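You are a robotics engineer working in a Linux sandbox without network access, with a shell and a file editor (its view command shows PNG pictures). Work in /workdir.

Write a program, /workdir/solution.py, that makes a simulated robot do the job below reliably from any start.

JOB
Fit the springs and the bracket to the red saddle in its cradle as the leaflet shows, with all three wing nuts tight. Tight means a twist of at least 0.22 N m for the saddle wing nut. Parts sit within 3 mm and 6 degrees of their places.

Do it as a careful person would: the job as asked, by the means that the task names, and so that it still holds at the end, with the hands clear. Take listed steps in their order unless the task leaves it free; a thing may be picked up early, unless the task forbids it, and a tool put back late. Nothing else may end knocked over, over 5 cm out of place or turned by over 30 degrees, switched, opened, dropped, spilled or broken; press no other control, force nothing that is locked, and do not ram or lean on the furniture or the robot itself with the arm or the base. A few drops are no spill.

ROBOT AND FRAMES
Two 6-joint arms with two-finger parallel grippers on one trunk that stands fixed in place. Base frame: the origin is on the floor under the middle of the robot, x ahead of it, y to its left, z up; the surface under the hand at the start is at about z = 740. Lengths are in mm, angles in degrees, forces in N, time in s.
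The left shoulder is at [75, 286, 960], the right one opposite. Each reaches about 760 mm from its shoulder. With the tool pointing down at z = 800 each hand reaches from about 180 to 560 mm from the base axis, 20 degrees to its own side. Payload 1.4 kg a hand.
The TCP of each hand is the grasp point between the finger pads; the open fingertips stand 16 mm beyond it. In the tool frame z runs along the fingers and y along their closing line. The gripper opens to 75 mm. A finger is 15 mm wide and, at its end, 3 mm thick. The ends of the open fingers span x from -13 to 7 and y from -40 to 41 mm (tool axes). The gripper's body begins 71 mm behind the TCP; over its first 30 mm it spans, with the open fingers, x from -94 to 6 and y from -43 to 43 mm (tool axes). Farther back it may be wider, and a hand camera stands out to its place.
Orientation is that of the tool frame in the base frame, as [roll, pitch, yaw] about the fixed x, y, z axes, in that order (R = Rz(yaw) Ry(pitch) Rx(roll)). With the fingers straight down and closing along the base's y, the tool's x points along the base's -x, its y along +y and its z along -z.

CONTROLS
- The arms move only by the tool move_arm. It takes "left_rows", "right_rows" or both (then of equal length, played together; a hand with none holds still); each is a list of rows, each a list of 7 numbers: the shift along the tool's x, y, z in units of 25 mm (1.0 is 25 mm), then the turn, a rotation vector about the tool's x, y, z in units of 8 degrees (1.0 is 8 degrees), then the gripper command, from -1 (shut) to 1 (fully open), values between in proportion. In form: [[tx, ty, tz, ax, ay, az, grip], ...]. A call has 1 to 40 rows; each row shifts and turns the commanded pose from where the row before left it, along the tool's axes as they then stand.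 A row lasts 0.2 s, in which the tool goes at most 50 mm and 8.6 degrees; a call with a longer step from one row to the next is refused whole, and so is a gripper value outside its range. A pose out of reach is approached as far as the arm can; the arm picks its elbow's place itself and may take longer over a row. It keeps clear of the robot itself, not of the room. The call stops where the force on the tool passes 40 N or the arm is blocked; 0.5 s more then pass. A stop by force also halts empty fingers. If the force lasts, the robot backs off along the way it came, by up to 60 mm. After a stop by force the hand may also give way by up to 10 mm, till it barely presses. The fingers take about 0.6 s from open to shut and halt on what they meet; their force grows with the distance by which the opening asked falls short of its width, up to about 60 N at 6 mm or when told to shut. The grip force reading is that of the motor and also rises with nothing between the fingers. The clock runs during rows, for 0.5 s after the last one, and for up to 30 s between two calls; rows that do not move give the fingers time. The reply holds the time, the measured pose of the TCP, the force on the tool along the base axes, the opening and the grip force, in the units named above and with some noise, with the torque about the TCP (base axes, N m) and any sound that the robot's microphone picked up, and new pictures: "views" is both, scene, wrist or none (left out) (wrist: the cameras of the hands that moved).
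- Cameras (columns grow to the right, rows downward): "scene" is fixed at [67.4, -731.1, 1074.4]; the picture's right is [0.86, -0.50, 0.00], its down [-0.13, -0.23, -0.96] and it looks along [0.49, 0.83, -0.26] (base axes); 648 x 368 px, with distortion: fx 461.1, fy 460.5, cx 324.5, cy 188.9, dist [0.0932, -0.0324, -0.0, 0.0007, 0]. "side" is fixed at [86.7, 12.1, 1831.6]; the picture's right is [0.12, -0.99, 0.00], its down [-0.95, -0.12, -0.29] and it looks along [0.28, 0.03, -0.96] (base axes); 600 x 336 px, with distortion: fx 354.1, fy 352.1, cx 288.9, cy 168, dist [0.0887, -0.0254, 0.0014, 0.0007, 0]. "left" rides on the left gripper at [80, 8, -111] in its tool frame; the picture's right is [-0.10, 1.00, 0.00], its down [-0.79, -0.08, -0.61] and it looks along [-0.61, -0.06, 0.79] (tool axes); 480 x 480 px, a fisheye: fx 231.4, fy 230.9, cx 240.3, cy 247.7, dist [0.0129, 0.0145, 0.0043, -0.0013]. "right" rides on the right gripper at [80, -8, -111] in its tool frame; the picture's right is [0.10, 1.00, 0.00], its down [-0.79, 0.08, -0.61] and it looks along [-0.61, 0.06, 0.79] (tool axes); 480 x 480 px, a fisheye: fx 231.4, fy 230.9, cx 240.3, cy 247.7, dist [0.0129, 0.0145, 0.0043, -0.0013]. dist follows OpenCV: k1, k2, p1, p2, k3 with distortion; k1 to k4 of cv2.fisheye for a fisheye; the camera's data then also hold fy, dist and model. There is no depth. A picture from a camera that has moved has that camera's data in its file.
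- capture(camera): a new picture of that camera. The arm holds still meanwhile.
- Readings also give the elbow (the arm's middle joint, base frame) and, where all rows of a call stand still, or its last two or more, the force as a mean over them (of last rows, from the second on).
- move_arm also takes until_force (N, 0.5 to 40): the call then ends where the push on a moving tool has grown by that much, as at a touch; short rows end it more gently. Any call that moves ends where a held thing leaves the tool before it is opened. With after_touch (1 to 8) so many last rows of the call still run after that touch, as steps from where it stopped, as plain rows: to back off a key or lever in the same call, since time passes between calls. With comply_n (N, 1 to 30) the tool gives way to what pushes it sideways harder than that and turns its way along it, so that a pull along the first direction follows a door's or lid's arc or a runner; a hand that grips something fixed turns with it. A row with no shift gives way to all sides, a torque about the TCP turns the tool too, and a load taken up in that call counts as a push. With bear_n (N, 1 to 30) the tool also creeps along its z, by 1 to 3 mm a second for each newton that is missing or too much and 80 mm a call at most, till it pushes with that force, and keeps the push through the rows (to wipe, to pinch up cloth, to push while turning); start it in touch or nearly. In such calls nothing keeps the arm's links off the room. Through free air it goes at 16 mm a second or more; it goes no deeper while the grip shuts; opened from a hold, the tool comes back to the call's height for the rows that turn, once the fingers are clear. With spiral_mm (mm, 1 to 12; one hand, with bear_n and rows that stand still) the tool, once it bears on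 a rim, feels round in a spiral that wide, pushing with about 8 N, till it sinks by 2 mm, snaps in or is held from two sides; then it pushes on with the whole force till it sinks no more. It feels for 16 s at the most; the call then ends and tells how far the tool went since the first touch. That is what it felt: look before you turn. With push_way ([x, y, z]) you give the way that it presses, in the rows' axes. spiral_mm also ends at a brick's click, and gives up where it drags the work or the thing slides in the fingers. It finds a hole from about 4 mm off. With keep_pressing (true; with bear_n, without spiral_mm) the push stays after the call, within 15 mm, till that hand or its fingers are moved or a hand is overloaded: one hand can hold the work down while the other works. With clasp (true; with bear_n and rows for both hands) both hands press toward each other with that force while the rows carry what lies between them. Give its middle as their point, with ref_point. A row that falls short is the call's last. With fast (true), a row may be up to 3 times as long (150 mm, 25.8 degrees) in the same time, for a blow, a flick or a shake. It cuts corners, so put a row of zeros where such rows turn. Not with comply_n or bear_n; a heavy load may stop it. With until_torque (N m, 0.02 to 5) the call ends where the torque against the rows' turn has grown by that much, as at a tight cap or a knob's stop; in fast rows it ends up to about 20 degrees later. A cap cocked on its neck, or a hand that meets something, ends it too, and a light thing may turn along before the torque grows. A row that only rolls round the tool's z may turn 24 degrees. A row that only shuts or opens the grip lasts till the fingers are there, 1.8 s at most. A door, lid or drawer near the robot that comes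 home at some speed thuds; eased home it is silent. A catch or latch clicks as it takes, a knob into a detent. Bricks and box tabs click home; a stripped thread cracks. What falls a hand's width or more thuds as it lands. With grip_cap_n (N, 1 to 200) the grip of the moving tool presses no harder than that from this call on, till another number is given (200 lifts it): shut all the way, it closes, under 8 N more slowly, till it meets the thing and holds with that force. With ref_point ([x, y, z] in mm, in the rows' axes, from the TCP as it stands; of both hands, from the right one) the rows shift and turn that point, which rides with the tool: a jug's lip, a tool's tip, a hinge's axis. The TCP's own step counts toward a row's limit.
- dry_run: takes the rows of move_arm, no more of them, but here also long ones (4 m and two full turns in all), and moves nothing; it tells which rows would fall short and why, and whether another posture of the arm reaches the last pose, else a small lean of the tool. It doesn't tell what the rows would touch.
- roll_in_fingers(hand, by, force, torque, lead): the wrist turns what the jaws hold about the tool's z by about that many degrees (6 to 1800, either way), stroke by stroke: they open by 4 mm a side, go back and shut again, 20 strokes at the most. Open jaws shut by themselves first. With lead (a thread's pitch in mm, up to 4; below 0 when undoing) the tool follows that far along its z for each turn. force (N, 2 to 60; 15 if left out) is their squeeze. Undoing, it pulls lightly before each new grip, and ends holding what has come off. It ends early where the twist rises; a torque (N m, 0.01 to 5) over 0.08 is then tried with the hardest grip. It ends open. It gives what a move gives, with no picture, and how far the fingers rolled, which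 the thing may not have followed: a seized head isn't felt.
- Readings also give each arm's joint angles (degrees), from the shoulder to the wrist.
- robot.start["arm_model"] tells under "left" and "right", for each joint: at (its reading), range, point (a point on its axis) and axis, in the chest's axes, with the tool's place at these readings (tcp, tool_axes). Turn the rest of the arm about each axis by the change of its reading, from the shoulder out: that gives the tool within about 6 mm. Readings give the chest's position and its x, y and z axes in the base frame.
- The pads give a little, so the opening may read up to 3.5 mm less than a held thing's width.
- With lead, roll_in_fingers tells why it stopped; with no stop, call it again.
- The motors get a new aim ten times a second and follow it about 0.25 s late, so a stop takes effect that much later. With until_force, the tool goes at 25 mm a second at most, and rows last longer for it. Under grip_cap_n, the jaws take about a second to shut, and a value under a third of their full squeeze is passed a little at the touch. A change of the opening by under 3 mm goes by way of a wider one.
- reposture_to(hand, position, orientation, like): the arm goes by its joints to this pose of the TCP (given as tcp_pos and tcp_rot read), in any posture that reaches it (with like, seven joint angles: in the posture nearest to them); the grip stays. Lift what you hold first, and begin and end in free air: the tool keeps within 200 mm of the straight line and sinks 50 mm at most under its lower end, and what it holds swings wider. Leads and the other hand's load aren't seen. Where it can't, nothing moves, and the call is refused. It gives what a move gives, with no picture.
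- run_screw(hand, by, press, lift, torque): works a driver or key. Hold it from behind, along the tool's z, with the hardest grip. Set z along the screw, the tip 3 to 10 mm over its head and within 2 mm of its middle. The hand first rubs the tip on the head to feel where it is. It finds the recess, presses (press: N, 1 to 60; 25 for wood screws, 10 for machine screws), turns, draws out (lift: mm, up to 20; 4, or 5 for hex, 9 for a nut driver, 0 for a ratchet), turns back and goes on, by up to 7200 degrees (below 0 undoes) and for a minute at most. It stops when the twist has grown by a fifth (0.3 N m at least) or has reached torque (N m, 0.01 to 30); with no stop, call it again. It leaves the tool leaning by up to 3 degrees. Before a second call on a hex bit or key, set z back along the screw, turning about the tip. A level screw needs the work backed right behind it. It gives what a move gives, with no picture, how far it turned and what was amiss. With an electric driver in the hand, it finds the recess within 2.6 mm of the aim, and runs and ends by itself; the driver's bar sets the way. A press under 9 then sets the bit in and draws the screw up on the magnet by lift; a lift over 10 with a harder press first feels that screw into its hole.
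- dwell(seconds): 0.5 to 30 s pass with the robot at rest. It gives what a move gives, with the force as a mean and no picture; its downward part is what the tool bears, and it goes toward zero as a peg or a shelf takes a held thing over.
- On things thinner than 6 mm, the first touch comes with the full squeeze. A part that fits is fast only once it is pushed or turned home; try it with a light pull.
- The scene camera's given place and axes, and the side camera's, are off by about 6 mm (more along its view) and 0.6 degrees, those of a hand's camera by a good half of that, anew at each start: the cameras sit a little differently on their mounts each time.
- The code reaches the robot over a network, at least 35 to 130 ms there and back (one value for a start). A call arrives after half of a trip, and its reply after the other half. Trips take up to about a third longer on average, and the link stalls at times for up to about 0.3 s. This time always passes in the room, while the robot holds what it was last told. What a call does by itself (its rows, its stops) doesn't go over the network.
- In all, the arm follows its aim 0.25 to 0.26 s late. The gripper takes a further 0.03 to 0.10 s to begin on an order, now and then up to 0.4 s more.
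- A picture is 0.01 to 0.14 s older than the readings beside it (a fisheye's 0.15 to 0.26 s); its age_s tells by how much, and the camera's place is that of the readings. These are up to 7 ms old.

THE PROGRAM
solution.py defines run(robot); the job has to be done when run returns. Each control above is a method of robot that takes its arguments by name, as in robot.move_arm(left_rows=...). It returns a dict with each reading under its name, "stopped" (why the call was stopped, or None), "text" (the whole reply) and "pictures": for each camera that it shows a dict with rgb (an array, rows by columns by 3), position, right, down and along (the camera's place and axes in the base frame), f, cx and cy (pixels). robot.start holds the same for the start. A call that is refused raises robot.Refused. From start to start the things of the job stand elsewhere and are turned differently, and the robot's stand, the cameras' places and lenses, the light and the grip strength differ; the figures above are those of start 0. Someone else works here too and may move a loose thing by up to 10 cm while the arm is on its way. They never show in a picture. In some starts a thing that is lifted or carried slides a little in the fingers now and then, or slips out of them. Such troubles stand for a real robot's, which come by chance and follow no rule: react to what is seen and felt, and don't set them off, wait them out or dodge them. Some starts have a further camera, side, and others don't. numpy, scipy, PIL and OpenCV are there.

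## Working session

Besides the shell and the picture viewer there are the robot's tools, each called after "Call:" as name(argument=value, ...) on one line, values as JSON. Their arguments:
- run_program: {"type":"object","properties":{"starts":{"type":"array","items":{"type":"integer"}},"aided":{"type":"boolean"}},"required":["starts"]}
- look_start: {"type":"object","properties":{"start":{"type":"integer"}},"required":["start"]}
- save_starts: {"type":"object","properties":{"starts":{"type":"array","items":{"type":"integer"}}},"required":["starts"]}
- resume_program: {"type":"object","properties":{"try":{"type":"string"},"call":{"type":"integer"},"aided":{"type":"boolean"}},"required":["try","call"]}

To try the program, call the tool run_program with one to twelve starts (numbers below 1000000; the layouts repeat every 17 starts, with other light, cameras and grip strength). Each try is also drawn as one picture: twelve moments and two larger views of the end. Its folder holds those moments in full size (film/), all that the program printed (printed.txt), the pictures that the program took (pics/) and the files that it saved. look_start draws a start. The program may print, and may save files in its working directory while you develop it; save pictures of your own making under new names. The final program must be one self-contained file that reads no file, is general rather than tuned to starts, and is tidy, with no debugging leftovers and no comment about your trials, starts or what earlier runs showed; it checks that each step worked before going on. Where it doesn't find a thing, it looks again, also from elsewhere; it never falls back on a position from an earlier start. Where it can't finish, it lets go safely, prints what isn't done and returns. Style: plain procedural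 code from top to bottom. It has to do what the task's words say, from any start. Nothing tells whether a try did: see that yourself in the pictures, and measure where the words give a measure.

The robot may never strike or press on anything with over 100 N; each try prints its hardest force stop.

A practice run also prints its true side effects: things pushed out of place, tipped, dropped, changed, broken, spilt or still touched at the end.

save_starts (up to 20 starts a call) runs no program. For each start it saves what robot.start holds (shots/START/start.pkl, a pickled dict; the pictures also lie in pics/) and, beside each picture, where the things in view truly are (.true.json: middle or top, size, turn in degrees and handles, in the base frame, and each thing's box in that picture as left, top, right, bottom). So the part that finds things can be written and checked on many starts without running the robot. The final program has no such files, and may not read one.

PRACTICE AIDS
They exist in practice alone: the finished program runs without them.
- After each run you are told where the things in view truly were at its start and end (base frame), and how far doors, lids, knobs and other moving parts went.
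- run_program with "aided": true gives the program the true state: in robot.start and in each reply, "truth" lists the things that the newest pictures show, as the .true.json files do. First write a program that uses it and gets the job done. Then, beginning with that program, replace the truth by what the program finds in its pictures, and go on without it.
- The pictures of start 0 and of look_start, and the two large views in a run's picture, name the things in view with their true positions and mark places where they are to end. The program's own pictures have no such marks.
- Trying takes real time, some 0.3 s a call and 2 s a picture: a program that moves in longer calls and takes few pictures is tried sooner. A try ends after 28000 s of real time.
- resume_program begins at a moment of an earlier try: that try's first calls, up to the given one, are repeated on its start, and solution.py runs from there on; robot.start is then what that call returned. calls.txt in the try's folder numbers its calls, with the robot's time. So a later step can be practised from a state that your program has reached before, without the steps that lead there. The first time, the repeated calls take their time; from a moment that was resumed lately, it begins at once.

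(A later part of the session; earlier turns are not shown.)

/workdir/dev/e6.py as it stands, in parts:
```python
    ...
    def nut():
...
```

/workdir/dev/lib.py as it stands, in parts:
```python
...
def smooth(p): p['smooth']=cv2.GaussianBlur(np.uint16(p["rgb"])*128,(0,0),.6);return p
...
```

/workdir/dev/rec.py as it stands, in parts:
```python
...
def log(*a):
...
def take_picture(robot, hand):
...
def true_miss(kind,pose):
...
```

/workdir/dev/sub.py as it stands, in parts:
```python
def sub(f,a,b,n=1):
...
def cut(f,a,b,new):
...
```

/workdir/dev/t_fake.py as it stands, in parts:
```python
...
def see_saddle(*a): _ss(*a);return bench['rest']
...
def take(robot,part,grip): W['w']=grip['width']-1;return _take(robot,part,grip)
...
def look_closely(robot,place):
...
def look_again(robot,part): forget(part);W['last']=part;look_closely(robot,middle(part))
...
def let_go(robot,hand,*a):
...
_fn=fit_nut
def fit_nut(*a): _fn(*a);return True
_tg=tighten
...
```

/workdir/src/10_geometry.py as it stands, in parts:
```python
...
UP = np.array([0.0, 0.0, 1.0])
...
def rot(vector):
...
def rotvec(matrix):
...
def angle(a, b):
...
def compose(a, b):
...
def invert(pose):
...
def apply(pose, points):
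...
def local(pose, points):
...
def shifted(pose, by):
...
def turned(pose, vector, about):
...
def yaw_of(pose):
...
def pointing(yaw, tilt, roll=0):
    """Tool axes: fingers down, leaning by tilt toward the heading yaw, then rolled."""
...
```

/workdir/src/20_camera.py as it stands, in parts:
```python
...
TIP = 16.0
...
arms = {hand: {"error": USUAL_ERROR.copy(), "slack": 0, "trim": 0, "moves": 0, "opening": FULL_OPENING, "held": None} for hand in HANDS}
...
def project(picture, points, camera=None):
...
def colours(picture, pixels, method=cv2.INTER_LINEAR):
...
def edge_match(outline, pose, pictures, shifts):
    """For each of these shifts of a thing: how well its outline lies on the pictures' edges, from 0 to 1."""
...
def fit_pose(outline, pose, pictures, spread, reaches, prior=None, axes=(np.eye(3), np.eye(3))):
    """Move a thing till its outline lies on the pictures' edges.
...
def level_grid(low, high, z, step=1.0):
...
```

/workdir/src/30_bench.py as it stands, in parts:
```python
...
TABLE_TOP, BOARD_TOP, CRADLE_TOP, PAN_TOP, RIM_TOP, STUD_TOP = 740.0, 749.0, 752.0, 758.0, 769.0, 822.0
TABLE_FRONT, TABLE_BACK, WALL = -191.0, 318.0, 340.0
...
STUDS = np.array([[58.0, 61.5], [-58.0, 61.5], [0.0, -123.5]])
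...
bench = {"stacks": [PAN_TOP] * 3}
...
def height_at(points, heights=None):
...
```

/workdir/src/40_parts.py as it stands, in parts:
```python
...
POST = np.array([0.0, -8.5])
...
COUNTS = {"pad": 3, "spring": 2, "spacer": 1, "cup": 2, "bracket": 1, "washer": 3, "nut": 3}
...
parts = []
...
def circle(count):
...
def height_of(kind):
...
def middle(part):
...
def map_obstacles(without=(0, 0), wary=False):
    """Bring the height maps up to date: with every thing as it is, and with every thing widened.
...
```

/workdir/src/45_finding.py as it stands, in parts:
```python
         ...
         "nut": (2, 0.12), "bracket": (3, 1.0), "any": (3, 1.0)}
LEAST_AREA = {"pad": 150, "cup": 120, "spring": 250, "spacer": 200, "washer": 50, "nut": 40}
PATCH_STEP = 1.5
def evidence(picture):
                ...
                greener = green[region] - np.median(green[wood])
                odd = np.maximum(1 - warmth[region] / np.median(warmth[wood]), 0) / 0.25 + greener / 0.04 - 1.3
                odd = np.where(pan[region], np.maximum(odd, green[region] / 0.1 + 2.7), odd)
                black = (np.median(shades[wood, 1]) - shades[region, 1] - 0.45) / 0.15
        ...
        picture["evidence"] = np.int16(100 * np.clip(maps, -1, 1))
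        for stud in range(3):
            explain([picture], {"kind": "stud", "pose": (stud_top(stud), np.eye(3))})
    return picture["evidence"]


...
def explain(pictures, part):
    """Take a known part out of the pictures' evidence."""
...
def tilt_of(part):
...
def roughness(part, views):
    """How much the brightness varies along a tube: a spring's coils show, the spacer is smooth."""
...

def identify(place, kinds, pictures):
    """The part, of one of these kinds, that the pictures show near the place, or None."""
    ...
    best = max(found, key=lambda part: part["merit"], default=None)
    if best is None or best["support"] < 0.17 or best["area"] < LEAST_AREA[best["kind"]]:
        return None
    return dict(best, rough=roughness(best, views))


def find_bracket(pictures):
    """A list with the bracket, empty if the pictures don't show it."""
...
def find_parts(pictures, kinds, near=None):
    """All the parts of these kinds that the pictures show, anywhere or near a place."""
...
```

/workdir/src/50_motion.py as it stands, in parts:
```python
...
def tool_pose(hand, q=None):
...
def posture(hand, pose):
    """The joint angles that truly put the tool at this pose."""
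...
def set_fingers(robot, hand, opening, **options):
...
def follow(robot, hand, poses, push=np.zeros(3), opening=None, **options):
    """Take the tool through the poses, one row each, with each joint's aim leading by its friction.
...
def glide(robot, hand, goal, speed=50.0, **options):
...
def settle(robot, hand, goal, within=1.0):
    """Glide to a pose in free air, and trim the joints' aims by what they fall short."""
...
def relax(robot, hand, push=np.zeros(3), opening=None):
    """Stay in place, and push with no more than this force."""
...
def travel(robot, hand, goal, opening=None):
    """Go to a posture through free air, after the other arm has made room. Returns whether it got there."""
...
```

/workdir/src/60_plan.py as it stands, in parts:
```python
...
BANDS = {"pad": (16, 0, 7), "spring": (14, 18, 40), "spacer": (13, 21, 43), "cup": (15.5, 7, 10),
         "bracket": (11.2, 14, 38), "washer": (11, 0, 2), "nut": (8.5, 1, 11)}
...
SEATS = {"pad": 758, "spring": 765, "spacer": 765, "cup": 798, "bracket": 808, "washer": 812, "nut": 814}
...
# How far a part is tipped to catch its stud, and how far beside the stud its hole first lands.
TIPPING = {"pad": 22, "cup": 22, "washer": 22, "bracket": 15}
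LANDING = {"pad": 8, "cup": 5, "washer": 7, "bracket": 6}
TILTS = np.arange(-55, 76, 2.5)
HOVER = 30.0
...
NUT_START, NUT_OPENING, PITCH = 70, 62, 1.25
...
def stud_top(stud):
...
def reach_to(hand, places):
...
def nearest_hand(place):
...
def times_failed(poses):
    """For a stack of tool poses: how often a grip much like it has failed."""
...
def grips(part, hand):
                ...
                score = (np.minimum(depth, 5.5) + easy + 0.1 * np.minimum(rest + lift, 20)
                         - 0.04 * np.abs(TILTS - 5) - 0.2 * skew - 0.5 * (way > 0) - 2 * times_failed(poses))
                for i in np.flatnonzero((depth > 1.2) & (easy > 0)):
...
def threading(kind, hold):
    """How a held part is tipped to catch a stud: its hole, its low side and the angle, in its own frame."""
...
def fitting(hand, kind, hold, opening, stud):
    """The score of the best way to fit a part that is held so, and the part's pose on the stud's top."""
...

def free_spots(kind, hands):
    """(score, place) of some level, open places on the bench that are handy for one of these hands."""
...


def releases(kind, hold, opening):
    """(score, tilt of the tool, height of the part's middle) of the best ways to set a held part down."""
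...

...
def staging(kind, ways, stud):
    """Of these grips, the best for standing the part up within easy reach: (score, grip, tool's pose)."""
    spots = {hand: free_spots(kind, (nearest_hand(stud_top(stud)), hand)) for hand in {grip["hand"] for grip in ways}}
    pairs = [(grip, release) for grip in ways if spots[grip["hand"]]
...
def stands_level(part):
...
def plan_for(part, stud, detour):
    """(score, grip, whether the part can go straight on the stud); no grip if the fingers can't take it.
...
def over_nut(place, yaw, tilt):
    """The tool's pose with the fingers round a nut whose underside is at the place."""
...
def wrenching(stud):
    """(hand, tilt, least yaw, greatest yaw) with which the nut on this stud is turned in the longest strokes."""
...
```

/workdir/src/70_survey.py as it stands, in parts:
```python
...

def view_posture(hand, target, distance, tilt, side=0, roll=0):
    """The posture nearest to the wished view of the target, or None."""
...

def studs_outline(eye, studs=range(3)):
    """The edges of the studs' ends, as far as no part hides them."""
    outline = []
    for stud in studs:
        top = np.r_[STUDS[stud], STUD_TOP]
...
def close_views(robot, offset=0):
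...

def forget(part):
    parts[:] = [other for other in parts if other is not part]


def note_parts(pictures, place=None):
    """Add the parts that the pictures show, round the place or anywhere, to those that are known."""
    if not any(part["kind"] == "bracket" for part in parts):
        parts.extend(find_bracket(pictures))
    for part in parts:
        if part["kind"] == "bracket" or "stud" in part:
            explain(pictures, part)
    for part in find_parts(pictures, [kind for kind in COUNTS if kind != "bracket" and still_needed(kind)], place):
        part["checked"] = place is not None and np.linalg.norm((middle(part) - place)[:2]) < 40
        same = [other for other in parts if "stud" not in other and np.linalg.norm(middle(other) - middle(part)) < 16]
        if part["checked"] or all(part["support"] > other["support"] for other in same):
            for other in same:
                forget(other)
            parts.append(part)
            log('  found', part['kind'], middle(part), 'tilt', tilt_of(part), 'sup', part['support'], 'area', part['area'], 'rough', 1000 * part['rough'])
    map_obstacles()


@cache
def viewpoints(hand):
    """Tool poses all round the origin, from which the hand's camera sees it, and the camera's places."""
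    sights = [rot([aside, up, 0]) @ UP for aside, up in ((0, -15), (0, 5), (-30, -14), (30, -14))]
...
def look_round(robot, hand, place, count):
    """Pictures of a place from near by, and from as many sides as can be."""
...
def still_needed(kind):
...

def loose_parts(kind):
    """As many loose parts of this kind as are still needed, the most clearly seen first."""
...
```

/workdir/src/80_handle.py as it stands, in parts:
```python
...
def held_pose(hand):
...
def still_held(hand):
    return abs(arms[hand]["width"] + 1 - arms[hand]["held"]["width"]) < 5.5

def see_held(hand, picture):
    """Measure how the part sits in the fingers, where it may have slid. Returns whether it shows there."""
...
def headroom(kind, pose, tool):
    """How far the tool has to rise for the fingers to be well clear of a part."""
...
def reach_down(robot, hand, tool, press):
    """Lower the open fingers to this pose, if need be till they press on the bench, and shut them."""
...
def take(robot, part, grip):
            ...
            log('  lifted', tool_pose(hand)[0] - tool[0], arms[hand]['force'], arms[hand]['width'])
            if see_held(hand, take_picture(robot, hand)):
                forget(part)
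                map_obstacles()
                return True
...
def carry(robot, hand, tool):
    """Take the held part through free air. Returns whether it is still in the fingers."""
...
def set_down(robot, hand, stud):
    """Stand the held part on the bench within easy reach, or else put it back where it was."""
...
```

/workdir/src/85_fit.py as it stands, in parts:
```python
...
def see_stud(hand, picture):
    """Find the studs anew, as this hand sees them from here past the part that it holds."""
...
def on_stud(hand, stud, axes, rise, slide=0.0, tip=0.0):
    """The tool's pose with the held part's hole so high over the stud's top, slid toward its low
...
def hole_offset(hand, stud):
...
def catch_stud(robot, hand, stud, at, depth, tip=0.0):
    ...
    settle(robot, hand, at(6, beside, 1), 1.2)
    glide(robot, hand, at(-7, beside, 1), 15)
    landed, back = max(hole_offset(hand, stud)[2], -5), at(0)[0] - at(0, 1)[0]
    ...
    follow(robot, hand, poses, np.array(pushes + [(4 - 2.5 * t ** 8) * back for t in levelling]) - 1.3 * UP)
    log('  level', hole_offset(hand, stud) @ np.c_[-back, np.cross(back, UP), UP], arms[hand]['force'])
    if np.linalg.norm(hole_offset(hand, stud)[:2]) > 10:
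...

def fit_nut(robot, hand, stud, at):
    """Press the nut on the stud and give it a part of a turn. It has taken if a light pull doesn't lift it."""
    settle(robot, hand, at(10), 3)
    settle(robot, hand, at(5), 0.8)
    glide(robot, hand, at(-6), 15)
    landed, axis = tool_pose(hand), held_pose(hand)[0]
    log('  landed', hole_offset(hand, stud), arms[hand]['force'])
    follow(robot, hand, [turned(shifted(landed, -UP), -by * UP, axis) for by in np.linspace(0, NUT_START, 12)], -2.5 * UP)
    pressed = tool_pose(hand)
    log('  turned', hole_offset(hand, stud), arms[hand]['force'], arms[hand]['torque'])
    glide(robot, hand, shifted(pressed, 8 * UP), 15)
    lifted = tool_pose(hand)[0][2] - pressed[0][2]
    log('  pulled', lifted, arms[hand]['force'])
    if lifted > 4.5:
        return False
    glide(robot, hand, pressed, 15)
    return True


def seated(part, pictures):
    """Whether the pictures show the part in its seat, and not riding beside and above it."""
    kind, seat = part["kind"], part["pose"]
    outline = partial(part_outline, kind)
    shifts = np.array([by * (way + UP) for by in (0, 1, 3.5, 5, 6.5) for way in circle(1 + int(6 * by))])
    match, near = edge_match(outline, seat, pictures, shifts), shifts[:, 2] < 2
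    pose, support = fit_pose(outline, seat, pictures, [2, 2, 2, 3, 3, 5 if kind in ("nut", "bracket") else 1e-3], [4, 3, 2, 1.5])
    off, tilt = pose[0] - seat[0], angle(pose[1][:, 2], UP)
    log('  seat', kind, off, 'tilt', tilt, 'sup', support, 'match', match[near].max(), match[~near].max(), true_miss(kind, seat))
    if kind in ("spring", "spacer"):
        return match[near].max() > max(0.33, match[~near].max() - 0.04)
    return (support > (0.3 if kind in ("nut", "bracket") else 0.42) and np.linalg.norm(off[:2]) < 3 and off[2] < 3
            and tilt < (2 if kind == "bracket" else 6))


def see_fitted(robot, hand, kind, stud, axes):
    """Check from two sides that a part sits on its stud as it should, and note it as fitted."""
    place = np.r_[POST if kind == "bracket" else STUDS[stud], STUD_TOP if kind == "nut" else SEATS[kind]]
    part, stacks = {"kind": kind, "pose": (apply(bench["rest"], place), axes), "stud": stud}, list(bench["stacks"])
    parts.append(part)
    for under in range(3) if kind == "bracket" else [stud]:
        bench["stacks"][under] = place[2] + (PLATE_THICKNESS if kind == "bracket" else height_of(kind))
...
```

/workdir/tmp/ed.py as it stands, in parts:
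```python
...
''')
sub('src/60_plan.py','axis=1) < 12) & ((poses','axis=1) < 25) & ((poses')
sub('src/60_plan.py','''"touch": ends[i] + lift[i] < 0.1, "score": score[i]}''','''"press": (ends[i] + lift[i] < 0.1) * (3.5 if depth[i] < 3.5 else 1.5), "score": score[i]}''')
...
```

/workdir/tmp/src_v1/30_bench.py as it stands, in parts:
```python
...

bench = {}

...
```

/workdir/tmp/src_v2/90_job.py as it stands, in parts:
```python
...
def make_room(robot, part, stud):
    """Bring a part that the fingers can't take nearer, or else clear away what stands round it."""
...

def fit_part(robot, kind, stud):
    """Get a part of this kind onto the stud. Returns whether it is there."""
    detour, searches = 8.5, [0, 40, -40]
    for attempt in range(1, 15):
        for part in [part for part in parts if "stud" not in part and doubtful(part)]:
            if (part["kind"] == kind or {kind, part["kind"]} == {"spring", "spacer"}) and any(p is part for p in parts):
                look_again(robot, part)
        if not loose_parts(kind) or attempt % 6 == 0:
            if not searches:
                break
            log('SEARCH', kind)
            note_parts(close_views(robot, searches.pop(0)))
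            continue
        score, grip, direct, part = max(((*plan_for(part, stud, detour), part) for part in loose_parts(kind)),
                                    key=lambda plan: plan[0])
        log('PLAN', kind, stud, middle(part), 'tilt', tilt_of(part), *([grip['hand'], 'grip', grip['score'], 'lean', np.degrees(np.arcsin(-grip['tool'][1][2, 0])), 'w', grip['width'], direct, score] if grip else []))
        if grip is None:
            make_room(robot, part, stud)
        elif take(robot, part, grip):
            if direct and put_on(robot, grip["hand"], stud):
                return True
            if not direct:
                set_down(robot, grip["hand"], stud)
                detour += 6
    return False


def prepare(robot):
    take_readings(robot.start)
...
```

```bash
cd /workdir; cat dev/ringopt.py; cat tmp/ringopt.txt; grep -n "stacks\|rough\|checked" src/*.py dev/*.py | cut -c1-140
```

```text
# cross-entropy search of the ring-catching move in my contact model
import sys;sys.path.insert(0,'/workdir/dev')
import toy,lib;from toy import *
P=dict(theta=(24,5,12,32),beside=(6,1.5,2,9),land=(5,1.5,2,9),press=(1.3,.8,-.5,3.5),pull0=(1,.8,0,3),pull=(4,.6,2,4.8),amp=(2,.6,.5,3.5),period=(4.5,1.2,2.5,8),n1=(22,5,8,28),
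       amp1=(1.5,.6,0,3),n2=(9,3,4,12),amp2=(.8,.6,0,2.5),pull2=(2.5,1,0,4.5),deep=(4,2,-1,8),over=(0,.1,-.15,.3),pull3=(1,.8,0,3),press2=(1.3,.8,-.5,3))
def make(p):
    def catch_stud(robot, hand, stud, at, depth, tip=0.0):
        beside = p['beside']
        settle(robot, hand, at(11, beside, 1), 3)
        settle(robot, hand, at(6, beside, 1), 1.2)
        glide(robot, hand, at(-p['land'], beside, 1), 15)
        landed, back = max(hole_offset(hand, stud)[2], -5), at(0)[0] - at(0, 1)[0]
        n1,n2=int(round(p['n1'])),int(round(p['n2']));k=np.arange(n1+n2);knots=[0,n1,n1+n2-2,n1+n2-1];f=lambda *v:np.interp(k,knots,v)
        poses=[at(*x) for x in zip(landed-2-f(0,0,p['deep'],p['deep']),f(beside,0,0,0),f(1,1,tip-p['over'],tip-p['over']))]
        pushes=np.outer(f(p['pull0'],p['pull'],p['pull2'],p['pull3']),back)+np.outer(f(p['amp'],p['amp1'],p['amp2'],0)*np.sin(2*np.pi*k/p['period']),np.cross(UP,back))-np.outer(f(p['press'],p['press'],p['press2'],p['press2']),UP)
        follow(robot, hand, poses, pushes)
        if np.linalg.norm(hole_offset(hand, stud)[:2]) > 10: return False
        glide(robot, hand, shifted(at(-depth, 0, tip), hole_offset(hand, stud) * [0.5, 0.5, 0]), 15, push=-UP)
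        return hole_offset(hand, stud)[2] < -5.5
    return catch_stud
def trial(p,seed,kind=None,err=1.6):
    rng=np.random.default_rng(seed);kind=kind or ['pad','pad','cup','washer'][seed%4];lib.TIPPING[kind]=p['theta'] if p else lib.TIPPING[kind]
    W,hand,st,axes=setup(kind,rng,fitted=(),err=err,mu=rng.uniform(*((.5,1.1) if kind=='pad' else (.25,.9))))
    (make(p) if p else lib.catch_stud)(W,hand,st,lambda *a:on_stud(hand,st,axes,*a),13);d=W.rel()[0]-[*STUDS[st],822]
    return np.hypot(*d[:2])<2 and d[2]<-2.5
if __name__=='__main__':
    A=np.array(list(P.values()),float);m,s=A[:,0],A[:,1];rng=np.random.default_rng(1);seed=1000
    for it in range(40):
        X=np.clip(m+s*rng.normal(size=(300,len(m))),A[:,2],A[:,3]);y=np.array([trial(dict(zip(P,x)),seed+i//2) for i,x in enumerate(X)],float);seed+=150
        pickle.dump((X,y),open('/workdir/tmp/ringopt.pkl','ab'))
        a=y-np.repeat(y.reshape(-1,2).mean(1),2);m=np.clip(m+18*(a@(X-m))/len(y),A[:,2],A[:,3]);s=s*.97
        print(it,'%.2f'%y.mean(),' '.join('%s=%.2f'%kv for kv in zip(P,m)),flush=True)
0 0.66 theta=24.83 beside=4.66 land=5.11 press=1.32 pull0=0.54 pull=3.96 amp=1.83 period=4.65 n1=22.98 amp1=1.60 n2=8.98 amp2=0.72 pull2=2.52 deep=4.57 over=-0.01 pull3=1.16 press2=1.19
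1 0.78 theta=24.39 beside=3.98 land=4.60 press=1.33 pull0=0.58 pull=3.84 amp=1.93 period=4.52 n1=23.47 amp1=1.69 n2=10.17 amp2=0.91 pull2=2.36 deep=4.47 over=-0.00 pull3=1.00 press2=1.30
2 0.76 theta=24.21 beside=4.48 land=4.27 press=1.19 pull0=0.60 pull=3.75 amp=2.00 period=4.55 n1=24.98 amp1=1.74 n2=10.75 amp2=0.84 pull2=2.67 deep=4.92 over=0.02 pull3=1.04 press2=1.59
3 0.80 theta=24.89 beside=4.49 land=4.35 press=1.11 pull0=0.44 pull=3.70 amp=2.04 period=4.75 n1=25.63 amp1=1.90 n2=10.25 amp2=0.73 pull2=2.54 deep=4.78 over=0.03 pull3=1.05 press2=1.79
4 0.80 theta=24.00 beside=3.95 land=4.10 press=0.94 pull0=0.63 pull=3.72 amp=1.86 period=4.92 n1=26.61 amp1=1.89 n2=10.36 amp2=0.91 pull2=2.76 deep=4.50 over=0.05 pull3=1.09 press2=1.94
src/20_camera.py:14:# Cuts through a finger, as (z, x of its front, x of its back, thickness).
src/20_camera.py:111:    """Evenly spread points along a line through the corners, and their tangents."""
src/20_camera.py:246:    """SIFT features of the picture laid flat on the bench: their rays, looks and rough places."""
src/30_bench.py:20:bench = {"stacks": [PAN_TOP] * 3}
src/30_bench.py:81:    """The saddle's rough pose: where its shape best covers the red in the pictures, or None."""
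src/45_finding.py:88:    """Points all through a part, a little short of its surface."""
src/45_finding.py:172:def roughness(part, views):
src/45_finding.py:202:            kind = "spring" if roughness(part, views) > 0.016 else "spacer"
src/45_finding.py:209:    return dict(best, rough=roughness(best, views))
src/45_finding.py:224:    return [dict(part, checked=True)] if part["support"] > 0.25 else []
src/50_motion.py:59:    """Follow each motor through its backlash, on its way from start to where it is read now."""
src/50_motion.py:123:    """Take the tool through the poses, one row each, with each joint's aim leading by its friction.
src/50_motion.py:124:    push is the force for the tool to exert, throughout or at each pose."""
src/50_motion.py:244:    """Go to a posture through free air, after the other arm has made room. Returns whether it got there."""
src/70_survey.py:48:        bare = points[:, 2] > max(bench["stacks"][stud] - STUD_TOP, -25)
src/70_survey.py:54:    rough = find_saddle(pictures)
src/70_survey.py:55:    if rough:
src/70_survey.py:56:        pose, _ = fit_pose(saddle_outline, rough, pictures, [20, 20, 5, 1e-3, 1e-3, 5], [8, 4, 2, 1.5])
src/70_survey.py:60:    return rough
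src/70_survey.py:103:        part["checked"] = place is not None and np.linalg.norm((middle(part) - place)[:2]) < 40
src/70_survey.py:105:        if part["checked"] or all(part["support"] > other["support"] for other in same):
src/70_survey.py:109:            log('  found', part['kind'], middle(part), 'tilt', tilt_of(part), 'sup', part['support'], 'area', part['are
src/70_survey.py:170:    unsure_kind = part["kind"] in ("spring", "spacer") and 0.011 < part["rough"] < 0.022
src/70_survey.py:171:    return not part["checked"] and (unsure_kind or part["support"] < 0.33 or not stands_level(part))
src/80_handle.py:18:    return found is not None or part["checked"]
src/80_handle.py:107:    """Take the held part through free air. Returns whether it is still in the fingers."""
src/80_handle.py:126:    part = {"kind": kind, "pose": held_pose(hand), "support": 1.0, "checked": False, "rough": 0}
src/85_fit.py:153:    part, stacks = {"kind": kind, "pose": (apply(bench["rest"], place), axes), "stud": stud}, list(bench["stacks"])
src/85_fit.py:156:        bench["stacks"][under] = place[2] + (PLATE_THICKNESS if kind == "bracket" else height_of(kind))
src/85_fit.py:167:        bench["stacks"] = stacks
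dev/e1.py:13:    log('rough',ok,len(M[0]),bench['frame'][0],rotvec(bench['frame'][1]),sup)
dev/fitset.py:10:            yield dict(run=run,n=n,said=not m[2],kind=m[3],stud=int(m[4]),pics=pics_of(L,ns[0],ns[1]),stacks=list(st['bench
dev/rec.py:52:    dump(kind='state',arms=arms,parts=parts,todo=todo,bench={k:bench[k] for k in ('frame','saddle','rest','stacks')})
dev/t_fake.py:17:    if 'last' in W: p=W.pop('last');parts.append(dict(p,checked=True));map_obstacles()
dev/t_fake.py:22:    if h: W['last']=dict(kind=h['kind'],pose=(np.r_[held_pose(hand)[0][:2],height_at(held_pose(hand)[0])],np.eye(3)),suppor
dev/t_find.py:18:        if e<15 and g['kind'] in('spring','spacer'): out[0]+=' %s:%.3f'%(t['name'][-6:-3],g['rough'])
dev/takeset.py:16:            cur=dict(run=run,n=n,kind=w[3],stud=int(w[4]),middle=v(),level='tilt 0.00' in l,held=[],rest=bench['rest'],sta
```

```bash
cd /workdir; pkill -f ringopt; cp -r src tmp/src_v3; cat > tmp/u.py <<'E'
import sys;sys.path.insert(0,'dev')
from sub import sub,cut
F='src/45_finding.py'
cut(F,'def roughness(','def identify(','''def coiled(tube, views):
    """Whether the brightness swings along the side of a tube: a spring's coils show, the spacer is smooth."""
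    swings = []
    for view in views:
        facing = circle(48)[np.argsort(circle(48) @ local(tube["pose"], view["camera"][0]))[-14:]]
        lines = apply(tube["pose"], 11 * facing[:, None] + np.arange(3, 37)[:, None] * UP)
        shades = np.log(colours(view, project(view, lines))[..., 2] + 0.1).mean(0)
        swings.append(np.median(np.abs(shades[6:] - 2 * shades[3:-3] + shades[:-6])))
    return np.percentile(swings, 70) > 0.033


''')
sub(F,'if roughness(part, views) > 0.016 else','if coiled(part, views) else')
sub(F,'''    if best is None or best["support"] < 0.17 or best["area"] < LEAST_AREA[best["kind"]]:
        return None
    return dict(best, rough=roughness(best, views))
''','''    return best if best and best["support"] > 0.17 and best["area"] > LEAST_AREA[best["kind"]] else None
''')
sub(F,'"cup": 120','"cup": 50')
sub(F,'return [dict(part, checked=True)] if','return [dict(part, checked=False)] if')
sub('src/30_bench.py','bench = {"stacks": [PAN_TOP] * 3}','bench = {}')
F='src/70_survey.py'
sub(F,'''def studs_outline(eye, studs=range(3)):''','''def stack_top(stud):
    """The height up to which the fitted parts cover the stud."""
    return max([PAN_TOP] + [SEATS["washer"] if part["kind"] == "bracket" else SEATS[part["kind"]] + height_of(part["kind"])
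                            for part in parts if "stud" in part and (part["stud"] == stud or part["kind"] == "bracket")])


def studs_outline(eye):''')
sub(F,'for stud in studs:','for stud in range(3):')
sub(F,'bench["stacks"][stud]','stack_top(stud)')
cut(F,'def note_parts(','@cache\ndef viewpoints','''def note_parts(pictures, place=None):
    """Add the parts that the pictures show, round the place or anywhere, to those that are known."""
    found = [] if any(part["kind"] == "bracket" for part in parts) else find_bracket(pictures)
    for part in parts + found:
        if part["kind"] == "bracket" or "stud" in part:
            explain(pictures, part)
    found += find_parts(pictures, [kind for kind in COUNTS if kind != "bracket" and still_needed(kind)], place)
    for part in found:
        part["checked"] = place is not None and np.linalg.norm((middle(part) - place)[:2]) < 40
        near = 16 if part["checked"] or part["support"] > CLEARLY_SEEN else 30
        same = [other for other in parts if "stud" not in other and np.linalg.norm(middle(other) - middle(part)) < near]
        if part["checked"] or all(part["support"] > other["support"] for other in same):
            forget(*same)
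            parts.append(part)
            log('  found', part['kind'], middle(part), 'tilt', tilt_of(part), 'sup', part['support'], 'area', part.get('area'))
    for kind in COUNTS:
        forget(*(part for part in loose_parts(kind)[still_needed(kind):] if part["support"] < CLEARLY_SEEN))
    map_obstacles()


''')
sub(F,'''def forget(part):
    parts[:] = [other for other in parts if other is not part]''','''def forget(*gone):
    parts[:] = [part for part in parts if all(part is not other for other in gone)]''')
cut(F,'def loose_parts(',None,'''def search(robot, kind, offset):
    """Look over the whole bench anew for parts of this kind."""
    log('SEARCH', kind)
    forget(*(part for other in COUNTS if other == kind or not still_needed(other) for part in loose_parts(other)))
    note_parts(close_views(robot, offset))


def loose_parts(kind):
    """The loose parts of this kind, the most clearly seen first."""
    return sorted((part for part in parts if part["kind"] == kind and "stud" not in part), key=lambda part: -part["support"])


''')
sub(F,'''def view_posture(''','''# The share of a part's outline that has to show for it to count as clearly seen.
CLEARLY_SEEN = 0.38


def view_posture(''')
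s=open(F).read().replace(']}\n\n\n# The share',']}\n# The share');open(F,'w').write(s)

F='src/60_plan.py'
cut(F,'def free_spots(','def releases(','''def free_spots(kind, hand, stud):
    """(score, place) of some level, open places within this hand's reach that are handy for serving the stud."""
    grid = apply(bench["frame"], level_grid([TABLE_FRONT - 10, -500], [TABLE_BACK, 440], 0, 4.0))
    inland = local(bench["frame"], grid)[..., 0] > TABLE_FRONT + 55
    grid[..., 2] = height_at(grid, bench["near"])
    size, score = 125 if kind == "bracket" else BANDS[kind][0] + 7, np.full(grid.shape[:2], -np.inf)
    for level in (TABLE_TOP, BOARD_TOP, CRADLE_TOP, PAN_TOP):
        flat, clear = (4 * cv2.distanceTransform(np.uint8(np.abs(grid[..., 2] - level) < step), cv2.DIST_L2, 5)
                       for step in (1, 13))
        room = 0.1 * np.minimum(flat - size, 14) + 0.05 * np.minimum(clear, 70) - 5 * (level == PAN_TOP)
        score = np.where(inland & (flat > size) & (clear > 24), room, score)
    score -= np.interp(reach_to(nearest_hand(stud_top(stud)), grid), [200, 330, 470, 560, 610, 900], [6, 0, 0, 3, 10, 25])
    spots = []
    for reach in (360, 360, 360, 440, 440, 440, 540, 540):
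        within_reach = np.where(np.abs(reach_to(hand, grid) - reach) < 100, score, -np.inf)
        best = np.unravel_index(within_reach.argmax(), score.shape)
        if np.isfinite(within_reach[best]):
            spots.append((score[best], grid[best]))
            score[np.linalg.norm(grid - grid[best], axis=2) < 30] = -np.inf
    return spots


''')
sub(F,'free_spots(kind, (nearest_hand(stud_top(stud)), hand))','free_spots(kind, hand, stud)')
sub(F,'''- 0.2 * skew - 0.5 * (way > 0) - 2 * times_failed(poses))''','''- 0.2 * skew - 0.5 * (way > 0) - 3 * (half < 3) - 2 * times_failed(poses))''')
sub(F,'TIPPING = {"pad": 22, "cup": 22, "washer": 22, "bracket": 15}','TIPPING = {"pad": 24, "cup": 24, "washer": 22, "bracket": 15}')
sub(F,'LANDING = {"pad": 8, "cup": 5, "washer": 7, "bracket": 6}','LANDING = {"pad": 6, "cup": 4.5, "washer": 5.5, "bracket": 6}')

F='src/80_handle.py'
sub(F,'''    return abs(arms[hand]["width"] + 1 - arms[hand]["held"]["width"]) < 5.5''','''    return arms[hand]["width"] > 1 and abs(arms[hand]["width"] + 1 - arms[hand]["held"]["width"]) < 5.5''')
sub(F,'''            if see_held(hand, take_picture(robot, hand)):
                forget(part)
''','''            arms[hand]["held"]["level"] &= see_held(hand, take_picture(robot, hand))
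            if still_held(hand):
                forget(part)
''')
sub(F,', "checked": False, "rough": 0}',', "checked": False}')

F='src/85_fit.py'
cut(F,'    glide(robot, hand, at(-7, beside, 1), 15)',"    log('  level'",'''    glide(robot, hand, at(-6, beside, 1), 15)
    landed, back = max(hole_offset(hand, stud)[2], -5), at(0)[0] - at(0, 1)[0]
    log('  landed', hole_offset(hand, stud) @ np.c_[-back, np.cross(back, UP), UP], arms[hand]['force'], 'trim', arms[hand]['trim'])
    rows = np.arange(37)
    sink, slide, tips, pull, wiggle, press = (np.interp(rows, [0, 27, 35, 36], stages) for stages in (
        [2, 2, 6.5, 6.5], [beside, 0, 0, 0], [1, 1, tip, tip], [0.5, 3.8, 2.7, 1.1], [1.9, 1.9, 0.8, 0], [1.1, 1.1, 1.8, 1.8]))
    pushes = np.c_[pull, wiggle * np.sin(1.3 * rows), press] @ [back, np.cross(UP, back), -UP]
    follow(robot, hand, list(map(at, landed - sink, slide, tips)), pushes)
''')
cut(F,'def fit_nut(',None,'''def fit_nut(robot, hand, stud, at):
    """Press the nut on the stud and give it a part of a turn. It has taken if it holds against a light pull."""
    settle(robot, hand, at(10), 3)
    settle(robot, hand, at(5), 0.8)
    glide(robot, hand, at(-6), 15)
    landed, axis = shifted(tool_pose(hand), -UP), held_pose(hand)[0]
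    log('  landed', hole_offset(hand, stud), arms[hand]['force'])
    turn = [turned(landed, -by * UP, axis) for by in np.linspace(0, NUT_START, 12)]
    follow(robot, hand, turn, -2.5 * UP)
    pressed = tool_pose(hand)
    log('  turned', hole_offset(hand, stud), arms[hand]['force'], arms[hand]['torque'])
    glide(robot, hand, shifted(pressed, 11 * UP), 15)
    taken = arms[hand]["force"][2] < -3
    log('  pulled', tool_pose(hand)[0][2] - pressed[0][2], arms[hand]['force'])
    glide(robot, hand, pressed, 15)
    if not taken:
        follow(robot, hand, turn[::-1])
    return taken


def in_seat(kind, stud, yaw):
    """A part as it sits when it has been put on the stud."""
    place = np.r_[POST if kind == "bracket" else STUDS[stud], STUD_TOP if kind == "nut" else SEATS[kind]]
    axes = bench["rest"][1] if kind == "bracket" else rot(yaw * UP)
    return {"kind": kind, "pose": (apply(bench["rest"], place), axes), "stud": stud}


def seated(part, pictures):
    """How clearly the pictures show the part in its seat, and not riding beside and above it; 1 is clear enough."""
    kind, seat = part["kind"], part["pose"]
    outline = partial(part_outline, kind)
    if kind in ("spring", "spacer"):
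        shifts = np.array([by * (way + UP) for by in (0, 1, 3.5, 5, 6.5) for way in circle(1 + int(6 * by))])
        match, near = edge_match(outline, seat, pictures, shifts), shifts[:, 2] < 2
        log('  seat', kind, 'match', match[near].max(), match[~near].max(), true_miss(kind, seat))
        return min(match[near].max() / 0.33, 1.16 + 4 * (match[near].max() - match[~near].max()))
    spin, support_needed, tilt_allowed = (5, 0.3, 2) if kind == "bracket" else (1e-3, 0.42, 6)
    pose, support = fit_pose(outline, seat, pictures, [2, 2, 2, 3, 3, spin], [4, 3, 2, 1.5])
    off, tilt = pose[0] - seat[0], angle(pose[1][:, 2], UP)
    log('  seat', kind, off, 'tilt', tilt, 'sup', support, true_miss(kind, seat))
    return min(support / support_needed, 2 - max(np.linalg.norm(off[:2]) / 3, off[2] / 3, tilt / tilt_allowed))


def see_fitted(robot, hand, part):
    """Look at a fitted part and the saddle from two sides. Returns how clearly the part is seated."""
    map_obstacles(wary=True)
    pictures = look_round(robot, hand, np.maximum(middle(part), [-np.inf, -np.inf, 790]), 2)
    rest = bench["saddle"] = bench["rest"] = see_saddle(pictures, [2, 2, 1e-3, 1e-3, 1e-3, 1])
    for picture in pictures:
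        picture["camera"] = compose(compose(rest, invert(see_saddle([picture]))), picture["camera"])
    part.update(in_seat(part["kind"], part["stud"], yaw_of(part["pose"])))
    return seated(part, pictures)


def take_back(robot, hand, held, tool, rise):
    """Grip a part again where the fingers let it go. Returns whether it was there."""
    if travel(robot, hand, posture(hand, shifted(tool, rise * UP)), held["opening"]):
        reach_down(robot, hand, tool, 0)
        arms[hand]["held"] = held
        if still_held(hand):
            return True
        let_go(robot, hand, held["opening"], rise)
    return False


def put_on(robot, hand, stud):
    """Fit the held part on its stud. If that fails, the part ends on the bench and the hand empty."""
    held, clarity_needed = arms[hand]["held"], 1.0
    kind = held["kind"]
    fit = {"spring": fit_tube, "spacer": fit_tube, "bracket": fit_bracket, "nut": fit_nut}.get(kind, fit_ring)
    map_obstacles(stud_top(stud))
    score, (_, axes) = fitting(hand, kind, held["hold"], held["opening"], stud)
    map_obstacles()
    held["threading"] = threading(kind, held["hold"])
    log('PUT ON', kind, stud, score, posture(hand, on_stud(hand, stud, axes, 0)))
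    ready = np.isfinite(score) and carry(robot, hand, on_stud(hand, stud, axes, 28))
    for aside in np.vstack([np.zeros((2, 3)), 2.5 * circle(4)]) if ready else ():
        glide(robot, hand, on_stud(hand, stud, axes, 17, 0, 1), 60)
        picture = take_picture(robot, hand)
        if not see_held(hand, picture):
            break
        see_stud(hand, picture)
        axes = bench["saddle"][1] if kind == "bracket" else axes
        if fit(robot, hand, stud, lambda *place: shifted(on_stud(hand, stud, axes, *place), aside)) or not still_held(hand):
            tool, pose = tool_pose(hand), held_pose(hand)
            rise = max(headroom(kind, pose, tool), STUD_TOP + 18 - apply(tool, TIP * UP)[2])
            let_go(robot, hand, held["opening"], rise)
            part = in_seat(kind, stud, yaw_of(pose))
            parts.append(part)
            clarity = float(tighten(robot, part)) if kind == "nut" else see_fitted(robot, hand, part)
            again = kind != "nut" and clarity < clarity_needed and take_back(robot, hand, held, tool, rise)
            log('FITTED' if not again and clarity > 0.45 else 'NOT FITTED', kind, stud, clarity, true_miss(kind, part['pose']))
            if not again and clarity > 0.45:
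                return True
            forget(part)
            if not again:
                look_closely(robot, stud_top(stud))
                return False
            clarity_needed = max(0.7 * clarity_needed, 0.45)
        log('  RETRY')
        relax(robot, hand)
        glide(robot, hand, shifted(tool_pose(hand), (18 - hole_offset(hand, stud)[2]) * UP), 30)
    bench["saddle"] = bench["rest"]
    held["level"] = False
    map_obstacles()
    set_down(robot, hand, stud)
    return False


# ---------------------------------------------------------------- tightening a wing nut
# Twists (N m) at the wrist: the most that a free nut needs, the one that ends a stroke, and the one
# that a tight nut has to bear.
FREE, SNUG, TIGHT = 0.13, 0.2, 0.45


def pull_tight(robot, hand, axis, most):
    """Twist the gripped nut on in small steps, till it is tight or runs free. Returns the last twist."""
    start = tool_pose(hand)
    for by in np.arange(1.2, max(most, 5), 1.2):
        follow(robot, hand, [turned(start, -by * UP, axis)] * 2)
        twist = arms[hand]["torque"][2]
        log('    twist', by, rotvec(tool_pose(hand)[1] @ start[1].T)[2], arms[hand]['torque'], arms[hand]['width'])
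        if twist > TIGHT or (by > 3 and twist < FREE):
            break
    relax(robot, hand)
    return twist


def tighten(robot, nut):
    """Run the nut down stroke by stroke and pull it tight. Returns whether it is down and took the twist."""
    stud, plan = nut["stud"], wrenching(nut["stud"])
    log('TIGHTEN', stud, plan)
    if plan is None:
        return False
    hand, tilt, least, greatest = plan
    wings, run_down, twist, setbacks = yaw_of(nut["pose"]), NUT_START, 0.0, 0

    def place():
        return stud_top(stud) - min(run_down * PITCH / 360, STUD_TOP - SEATS["nut"]) * UP

    def hand_yaw():
        return least + (yaw_of((None, tool_pose(hand)[1] @ pointing(least, tilt).T)) + 90) % 360 - 90

    def sweep(end, step):
        return [over_nut(place(), yaw, tilt) for yaw in np.linspace(hand_yaw(), end, int(abs(end - hand_yaw()) / step) + 2)[1:]]

    def square_to_wings():
        return min(greatest + 25 - (greatest + 25 - wings) % 90, greatest + 4)

    first = over_nut(place(), square_to_wings(), tilt)
    if not any(travel(robot, hand, posture(hand, shifted(first, (HOVER + 5) * UP)), NUT_OPENING) for _ in range(2)):
        return False
    glide(robot, hand, first)
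    for stroke in range(50):
        width = set_fingers(robot, hand, 0)
        start = hand_yaw()
        off = tool_pose(hand)[0] - over_nut(place(), start, tilt)[0]#DEV
        askew = (wings - start - 90 * (width > 28) + 90) % 180 - 90
        if twist < FREE:
            step = 3 if run_down + start - least > 4.9 * 360 else 8.2
            stopped = not follow(robot, hand, sweep(least, step), -0.5 * UP, until_torque=SNUG)
            twist = SNUG if stopped else arms[hand]["torque"][2]
            log('  stroke', stroke, 'w', width, arms[hand]['width'], 'askew', askew, 'by', start - hand_yaw(), 'short', hand_yaw() - least, 'turns', (run_down + start - hand_yaw()) / 360, off, arms[hand]['force'], arms[hand]['torque'][2])
        if twist >= FREE:
            twist = pull_tight(robot, hand, place(), min(hand_yaw() - least, 40))
        run_down += start - hand_yaw()
        wings = hand_yaw() + 90 * (width > 28) + askew * (abs(askew) < 25)
        tight = twist > TIGHT and arms[hand]["width"] > 12 and run_down > 4 * 360
        setbacks += width < 12 or twist > TIGHT
        set_fingers(robot, hand, NUT_OPENING)
        if tight or setbacks > 2 or run_down > 10 * 360:
            break
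        follow(robot, hand, sweep(square_to_wings(), 8.2))
    glide(robot, hand, shifted(tool_pose(hand), (HOVER + 5) * UP))
    nut["pose"], bench["saddle"] = (place(), rot(wings * UP)), bench["rest"]
    take_picture(robot, hand); log('TIGHT' if tight else 'NOT TIGHT', true_miss('nut', nut['pose']))#DEV
    return tight


''')
F='src/90_job.py'
cut(F,'def fit_part(','def prepare(','''def fit_part(robot, kind, stud):
    """Get a part of this kind onto the stud. Returns whether it is there."""
    detour, offsets = 8.5, [0, 40, -40]
    for part in parts:
        part["checked"] = False
    for attempt in range(1, 24):
        if not loose_parts(kind) or attempt % 10 == 0:
            if not offsets:
                break
            search(robot, kind, offsets.pop(0))
            continue
        plans = [(*plan_for(part, stud, detour), part) for part in loose_parts(kind)[:still_needed(kind)]]
        score, grip, direct, part = max(plans, key=lambda plan: plan[0])
        log('PLAN', kind, stud, middle(part), 'tilt', tilt_of(part), *([grip['hand'], 'grip', grip['score'], 'lean', np.degrees(np.arcsin(-grip['tool'][1][2, 0])), 'w', grip['width'], direct, score] if grip else []))
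        if not part["checked"] and not (part["support"] > CLEARLY_SEEN and stands_level(part)):
            look_again(robot, part)
        elif grip is None:
            make_room(robot, part, stud)
        elif take(robot, part, grip):
            if direct and put_on(robot, grip["hand"], stud):
                return True
            if not direct:
                set_down(robot, grip["hand"], stud)
                detour += 6
    return False


''')
sub('dev/rec.py',",'rest','stacks')",",'rest')")
E
python tmp/u.py && cat dev/t_fake.py && sed -i "s/ out\[0\]+=' %s:%.3f'%(t\['name'\]\[-6:-3\],g\['rough'\])/ pass/" dev/t_find.py
```

```text
import sys;sys.path.insert(0,'/workdir/dev')
exec(open('/workdir/dev/lib.py').read())
for f in ['rec.py','fake.py']: exec(compile(open('/workdir/dev/'+f).read(),f,'exec'))
os.chdir('/workdir/tmp');[os.path.exists(f) and os.remove(f) for f in ('log.txt','log.pkl')]
D=sys.argv[1] if len(sys.argv)>1 else '007_start42'
PICS=good_pics(D);dump=lambda **k:0
survey=lambda robot:list(PICS)
_sp,_se,_ss=spot_part,seated,see_saddle
def spot_part(kind,pose,*a): _sp(kind,pose,*a);return pose
def seated(*a): _se(*a);return True
def see_saddle(*a): _ss(*a);return bench['rest']
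_take=take;W={'w':0}
def take(robot,part,grip): W['w']=grip['width']-1;return _take(robot,part,grip)
_look=look_closely
def look_closely(robot,place):
    if 'looked' not in W: _look(robot,place);W['looked']=1
    if 'last' in W: p=W.pop('last');parts.append(dict(p,checked=True));map_obstacles()
def look_again(robot,part): forget(part);W['last']=part;look_closely(robot,middle(part))
_let=let_go
def let_go(robot,hand,*a):
    h=arms[hand]['held']
    if h: W['last']=dict(kind=h['kind'],pose=(np.r_[held_pose(hand)[0][:2],height_at(held_pose(hand)[0])],np.eye(3)),support=.7,rough=0)
    _let(robot,hand,*a)
leaning=lambda *a:np.zeros(6)
FRICTION=FRICTION*0.01
_rk=rake
def rake(robot,part,hand,tool,way): W['last']=dict(part,pose=shifted(part['pose'],50*way));_rk(robot,part,hand,tool,way)
_fn=fit_nut
def fit_nut(*a): _fn(*a);return True
_tg=tighten
def tighten(robot,nut): _tg(robot,nut);pull_tight(robot,'left',nut['pose'][0]);return True
run(fake_robot())
```

```bash
cd /workdir; for d in runs/014_*; do grep "stroke" $d/log.txt | awk '{printf "%s ", $NF} END{print ""}'; done; grep -h "twist" runs/014_*/log.txt | sed 's/.*\[\(.*\)\].*/\1/' | awk '{print $3}' | sort -n | tail -5 | tr '\n' ' '; for r in 232 233 236; do python dev/seg.py 014_start$r 0 3000 'twist|stroke 1[0-9]' 100 | tail -22; done
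```

```text
-0.01 0.05 0.09 0.04 0.05 0.07 0.05 0.07 0.04 0.05 -0.01 0.01 
0.09 0.10 0.05 0.04 0.06 -0.01 0.04 -0.01 0.06 0.05 0.05 0.08 0.02 0.02 0.06 0.03 0.04 0.04 0.03 0.07 0.09 0.06 0.05 0.09 0.01 0.09 -0.07 0.08 -0.05 0.04 
0.04 0.08 -0.03 0.04 0.06 0.05 0.03 0.04 0.05 0.04 -0.04 0.07 

0.02 0.04 0.04 0.04 0.09 0.07 0.07 0.04 0.05 0.08 -0.04 0.13 
0.05 0.04 0.04 0.05 0.00 0.05 0.02 0.03 0.08 0.06 0.01 0.07 
0.04 0.02 0.08 0.08 0.07 0.07 0.09 0.07 0.06 0.08 0.01 0.06 
0.07 0.07 0.06 0.02 0.06 0.07 -0.01 0.04 0.09 0.01 -0.01 0.07 0.04 0.07 0.05 0.06 0.02 0.05 0.08 0.05 0.03 0.17 -0.03 -0.01 

0.05 0.05 -0.03 0.06 0.03 0.04 0.06 0.06 0.04 0.05 0.05 0.02 0.06 0.05 0.10 0.07 0.03 0.04 0.10 0.04 0.05 0.04 0.02 0.02 
0.09 0.07 0.05 -0.03 0.08 0.05 0.06 0.06 0.07 0.07 -0.08 0.16 
0.55 0.57 0.59 0.61 0.74 263 stroke 13 w 15.4 15.4 askew -.10 by 90 short -.12 turns 3.5 [-.82 .39 -2.1] [-3.9 1.1 -.2] .05
267 stroke 14 w 38.7 38.1 askew -.04 by 89 short .44 turns 3.7 [-1.0 .41 -1.9] [.2 .9 -.5] .10
271 stroke 15 w 15.8 15.4 askew -.06 by 90 short .04 turns 4.0 [-.16 1.2 -.99] [-2.0 -1.1 -1.0] .07
275 stroke 16 w 38.9 38.4 askew -.09 by 90 short .20 turns 4.2 [0 1.5 -.69] [-1.5 -.4 -.1] .03
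279 stroke 17 w 15.4 15.4 askew -.21 by 90 short .38 turns 4.5 [-.87 1.4 -1.3] [-.2 .2 -.3] .04
283 stroke 18 w 38.7 38.2 askew -.16 by 90 short .07 turns 4.7 [-.5 1.3 -1.4] [.3 .3 .5] .10
287 stroke 19 w 15.4 15.4 askew -.12 by 90 short .25 turns 5.0 [-.19 1.7 -1.4] [-3.2 1.1 -.4] .04
302 twist 1.5 -.48 [.1 -.08 .28] 40
303 twist 2.5 -1.5 [.12 .01 .18] 40
304 twist 3.5 -2.1 [.01 -.13 .22] 40
305 twist 4.5 -3.3 [.15 -.02 .28] 40
306 twist 5.5 -4.3 [.1 -.09 .27] 40
307 twist 6.5 -5.2 [.02 -.02 .23] 40
308 twist 7.5 -6.2 [.1 -.09 .28] 40
309 twist 8.5 -7.2 [.14 -.05 .34] 40
310 twist 9.5 -8.1 [.12 -.1 .3] 40
311 twist 10.5 -9.3 [.25 -.05 .27] 40
312 twist 11.5 -10.1 [.11 -.08 .28] 40
320 twist 1.5 -.30 [.13 .03 .22] 40
321 twist 2.5 -1.4 [.18 -.05 .29] 40
322 twist 3.5 -1.8 [.05 -.13 .32] 40
323 twist 4.5 -2.3 [.15 -.06 .47] 40
138 stroke 10 w 40 25.5 askew -.05 by 92 short 88 turns 5.3 [-.72 -.54 .01] [-1.6 -.7 0] -.08
140 twist 1.5 -1.4 [.06 0 .06] 14.7
141 twist 2.5 -2.1 [.07 .01 .04] 14.7
142 twist 3.5 -3.1 [-.05 -.07 .06] 14.7
143 twist 4.5 -4.1 [-.01 -.05 .01] 14.7
144 twist 5.5 -5.2 [.03 .02 0] 14.7
145 twist 6.5 -5.9 [.02 .01 .04] 14.7
146 twist 7.5 -7.0 [.02 .03 .03] 14.7
147 twist 8.5 -7.9 [-.01 .02 .04] 14.7
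148 twist 9.5 -9.0 [.01 .07 .05] 14.7
149 twist 10.5 -10.3 [0 -.04 .06] 14.7
150 twist 11.5 -11.1 [-.03 .09 .08] 14.7
156 stroke 11 w 20.7 22.0 askew -.75 by 23.5 short 156 turns 5.4 [-2.1 2.1 -.92] [-1.0 0 .7] .16
158 twist 1.5 1.2 [-.02 -.31 .74] 19.8
```

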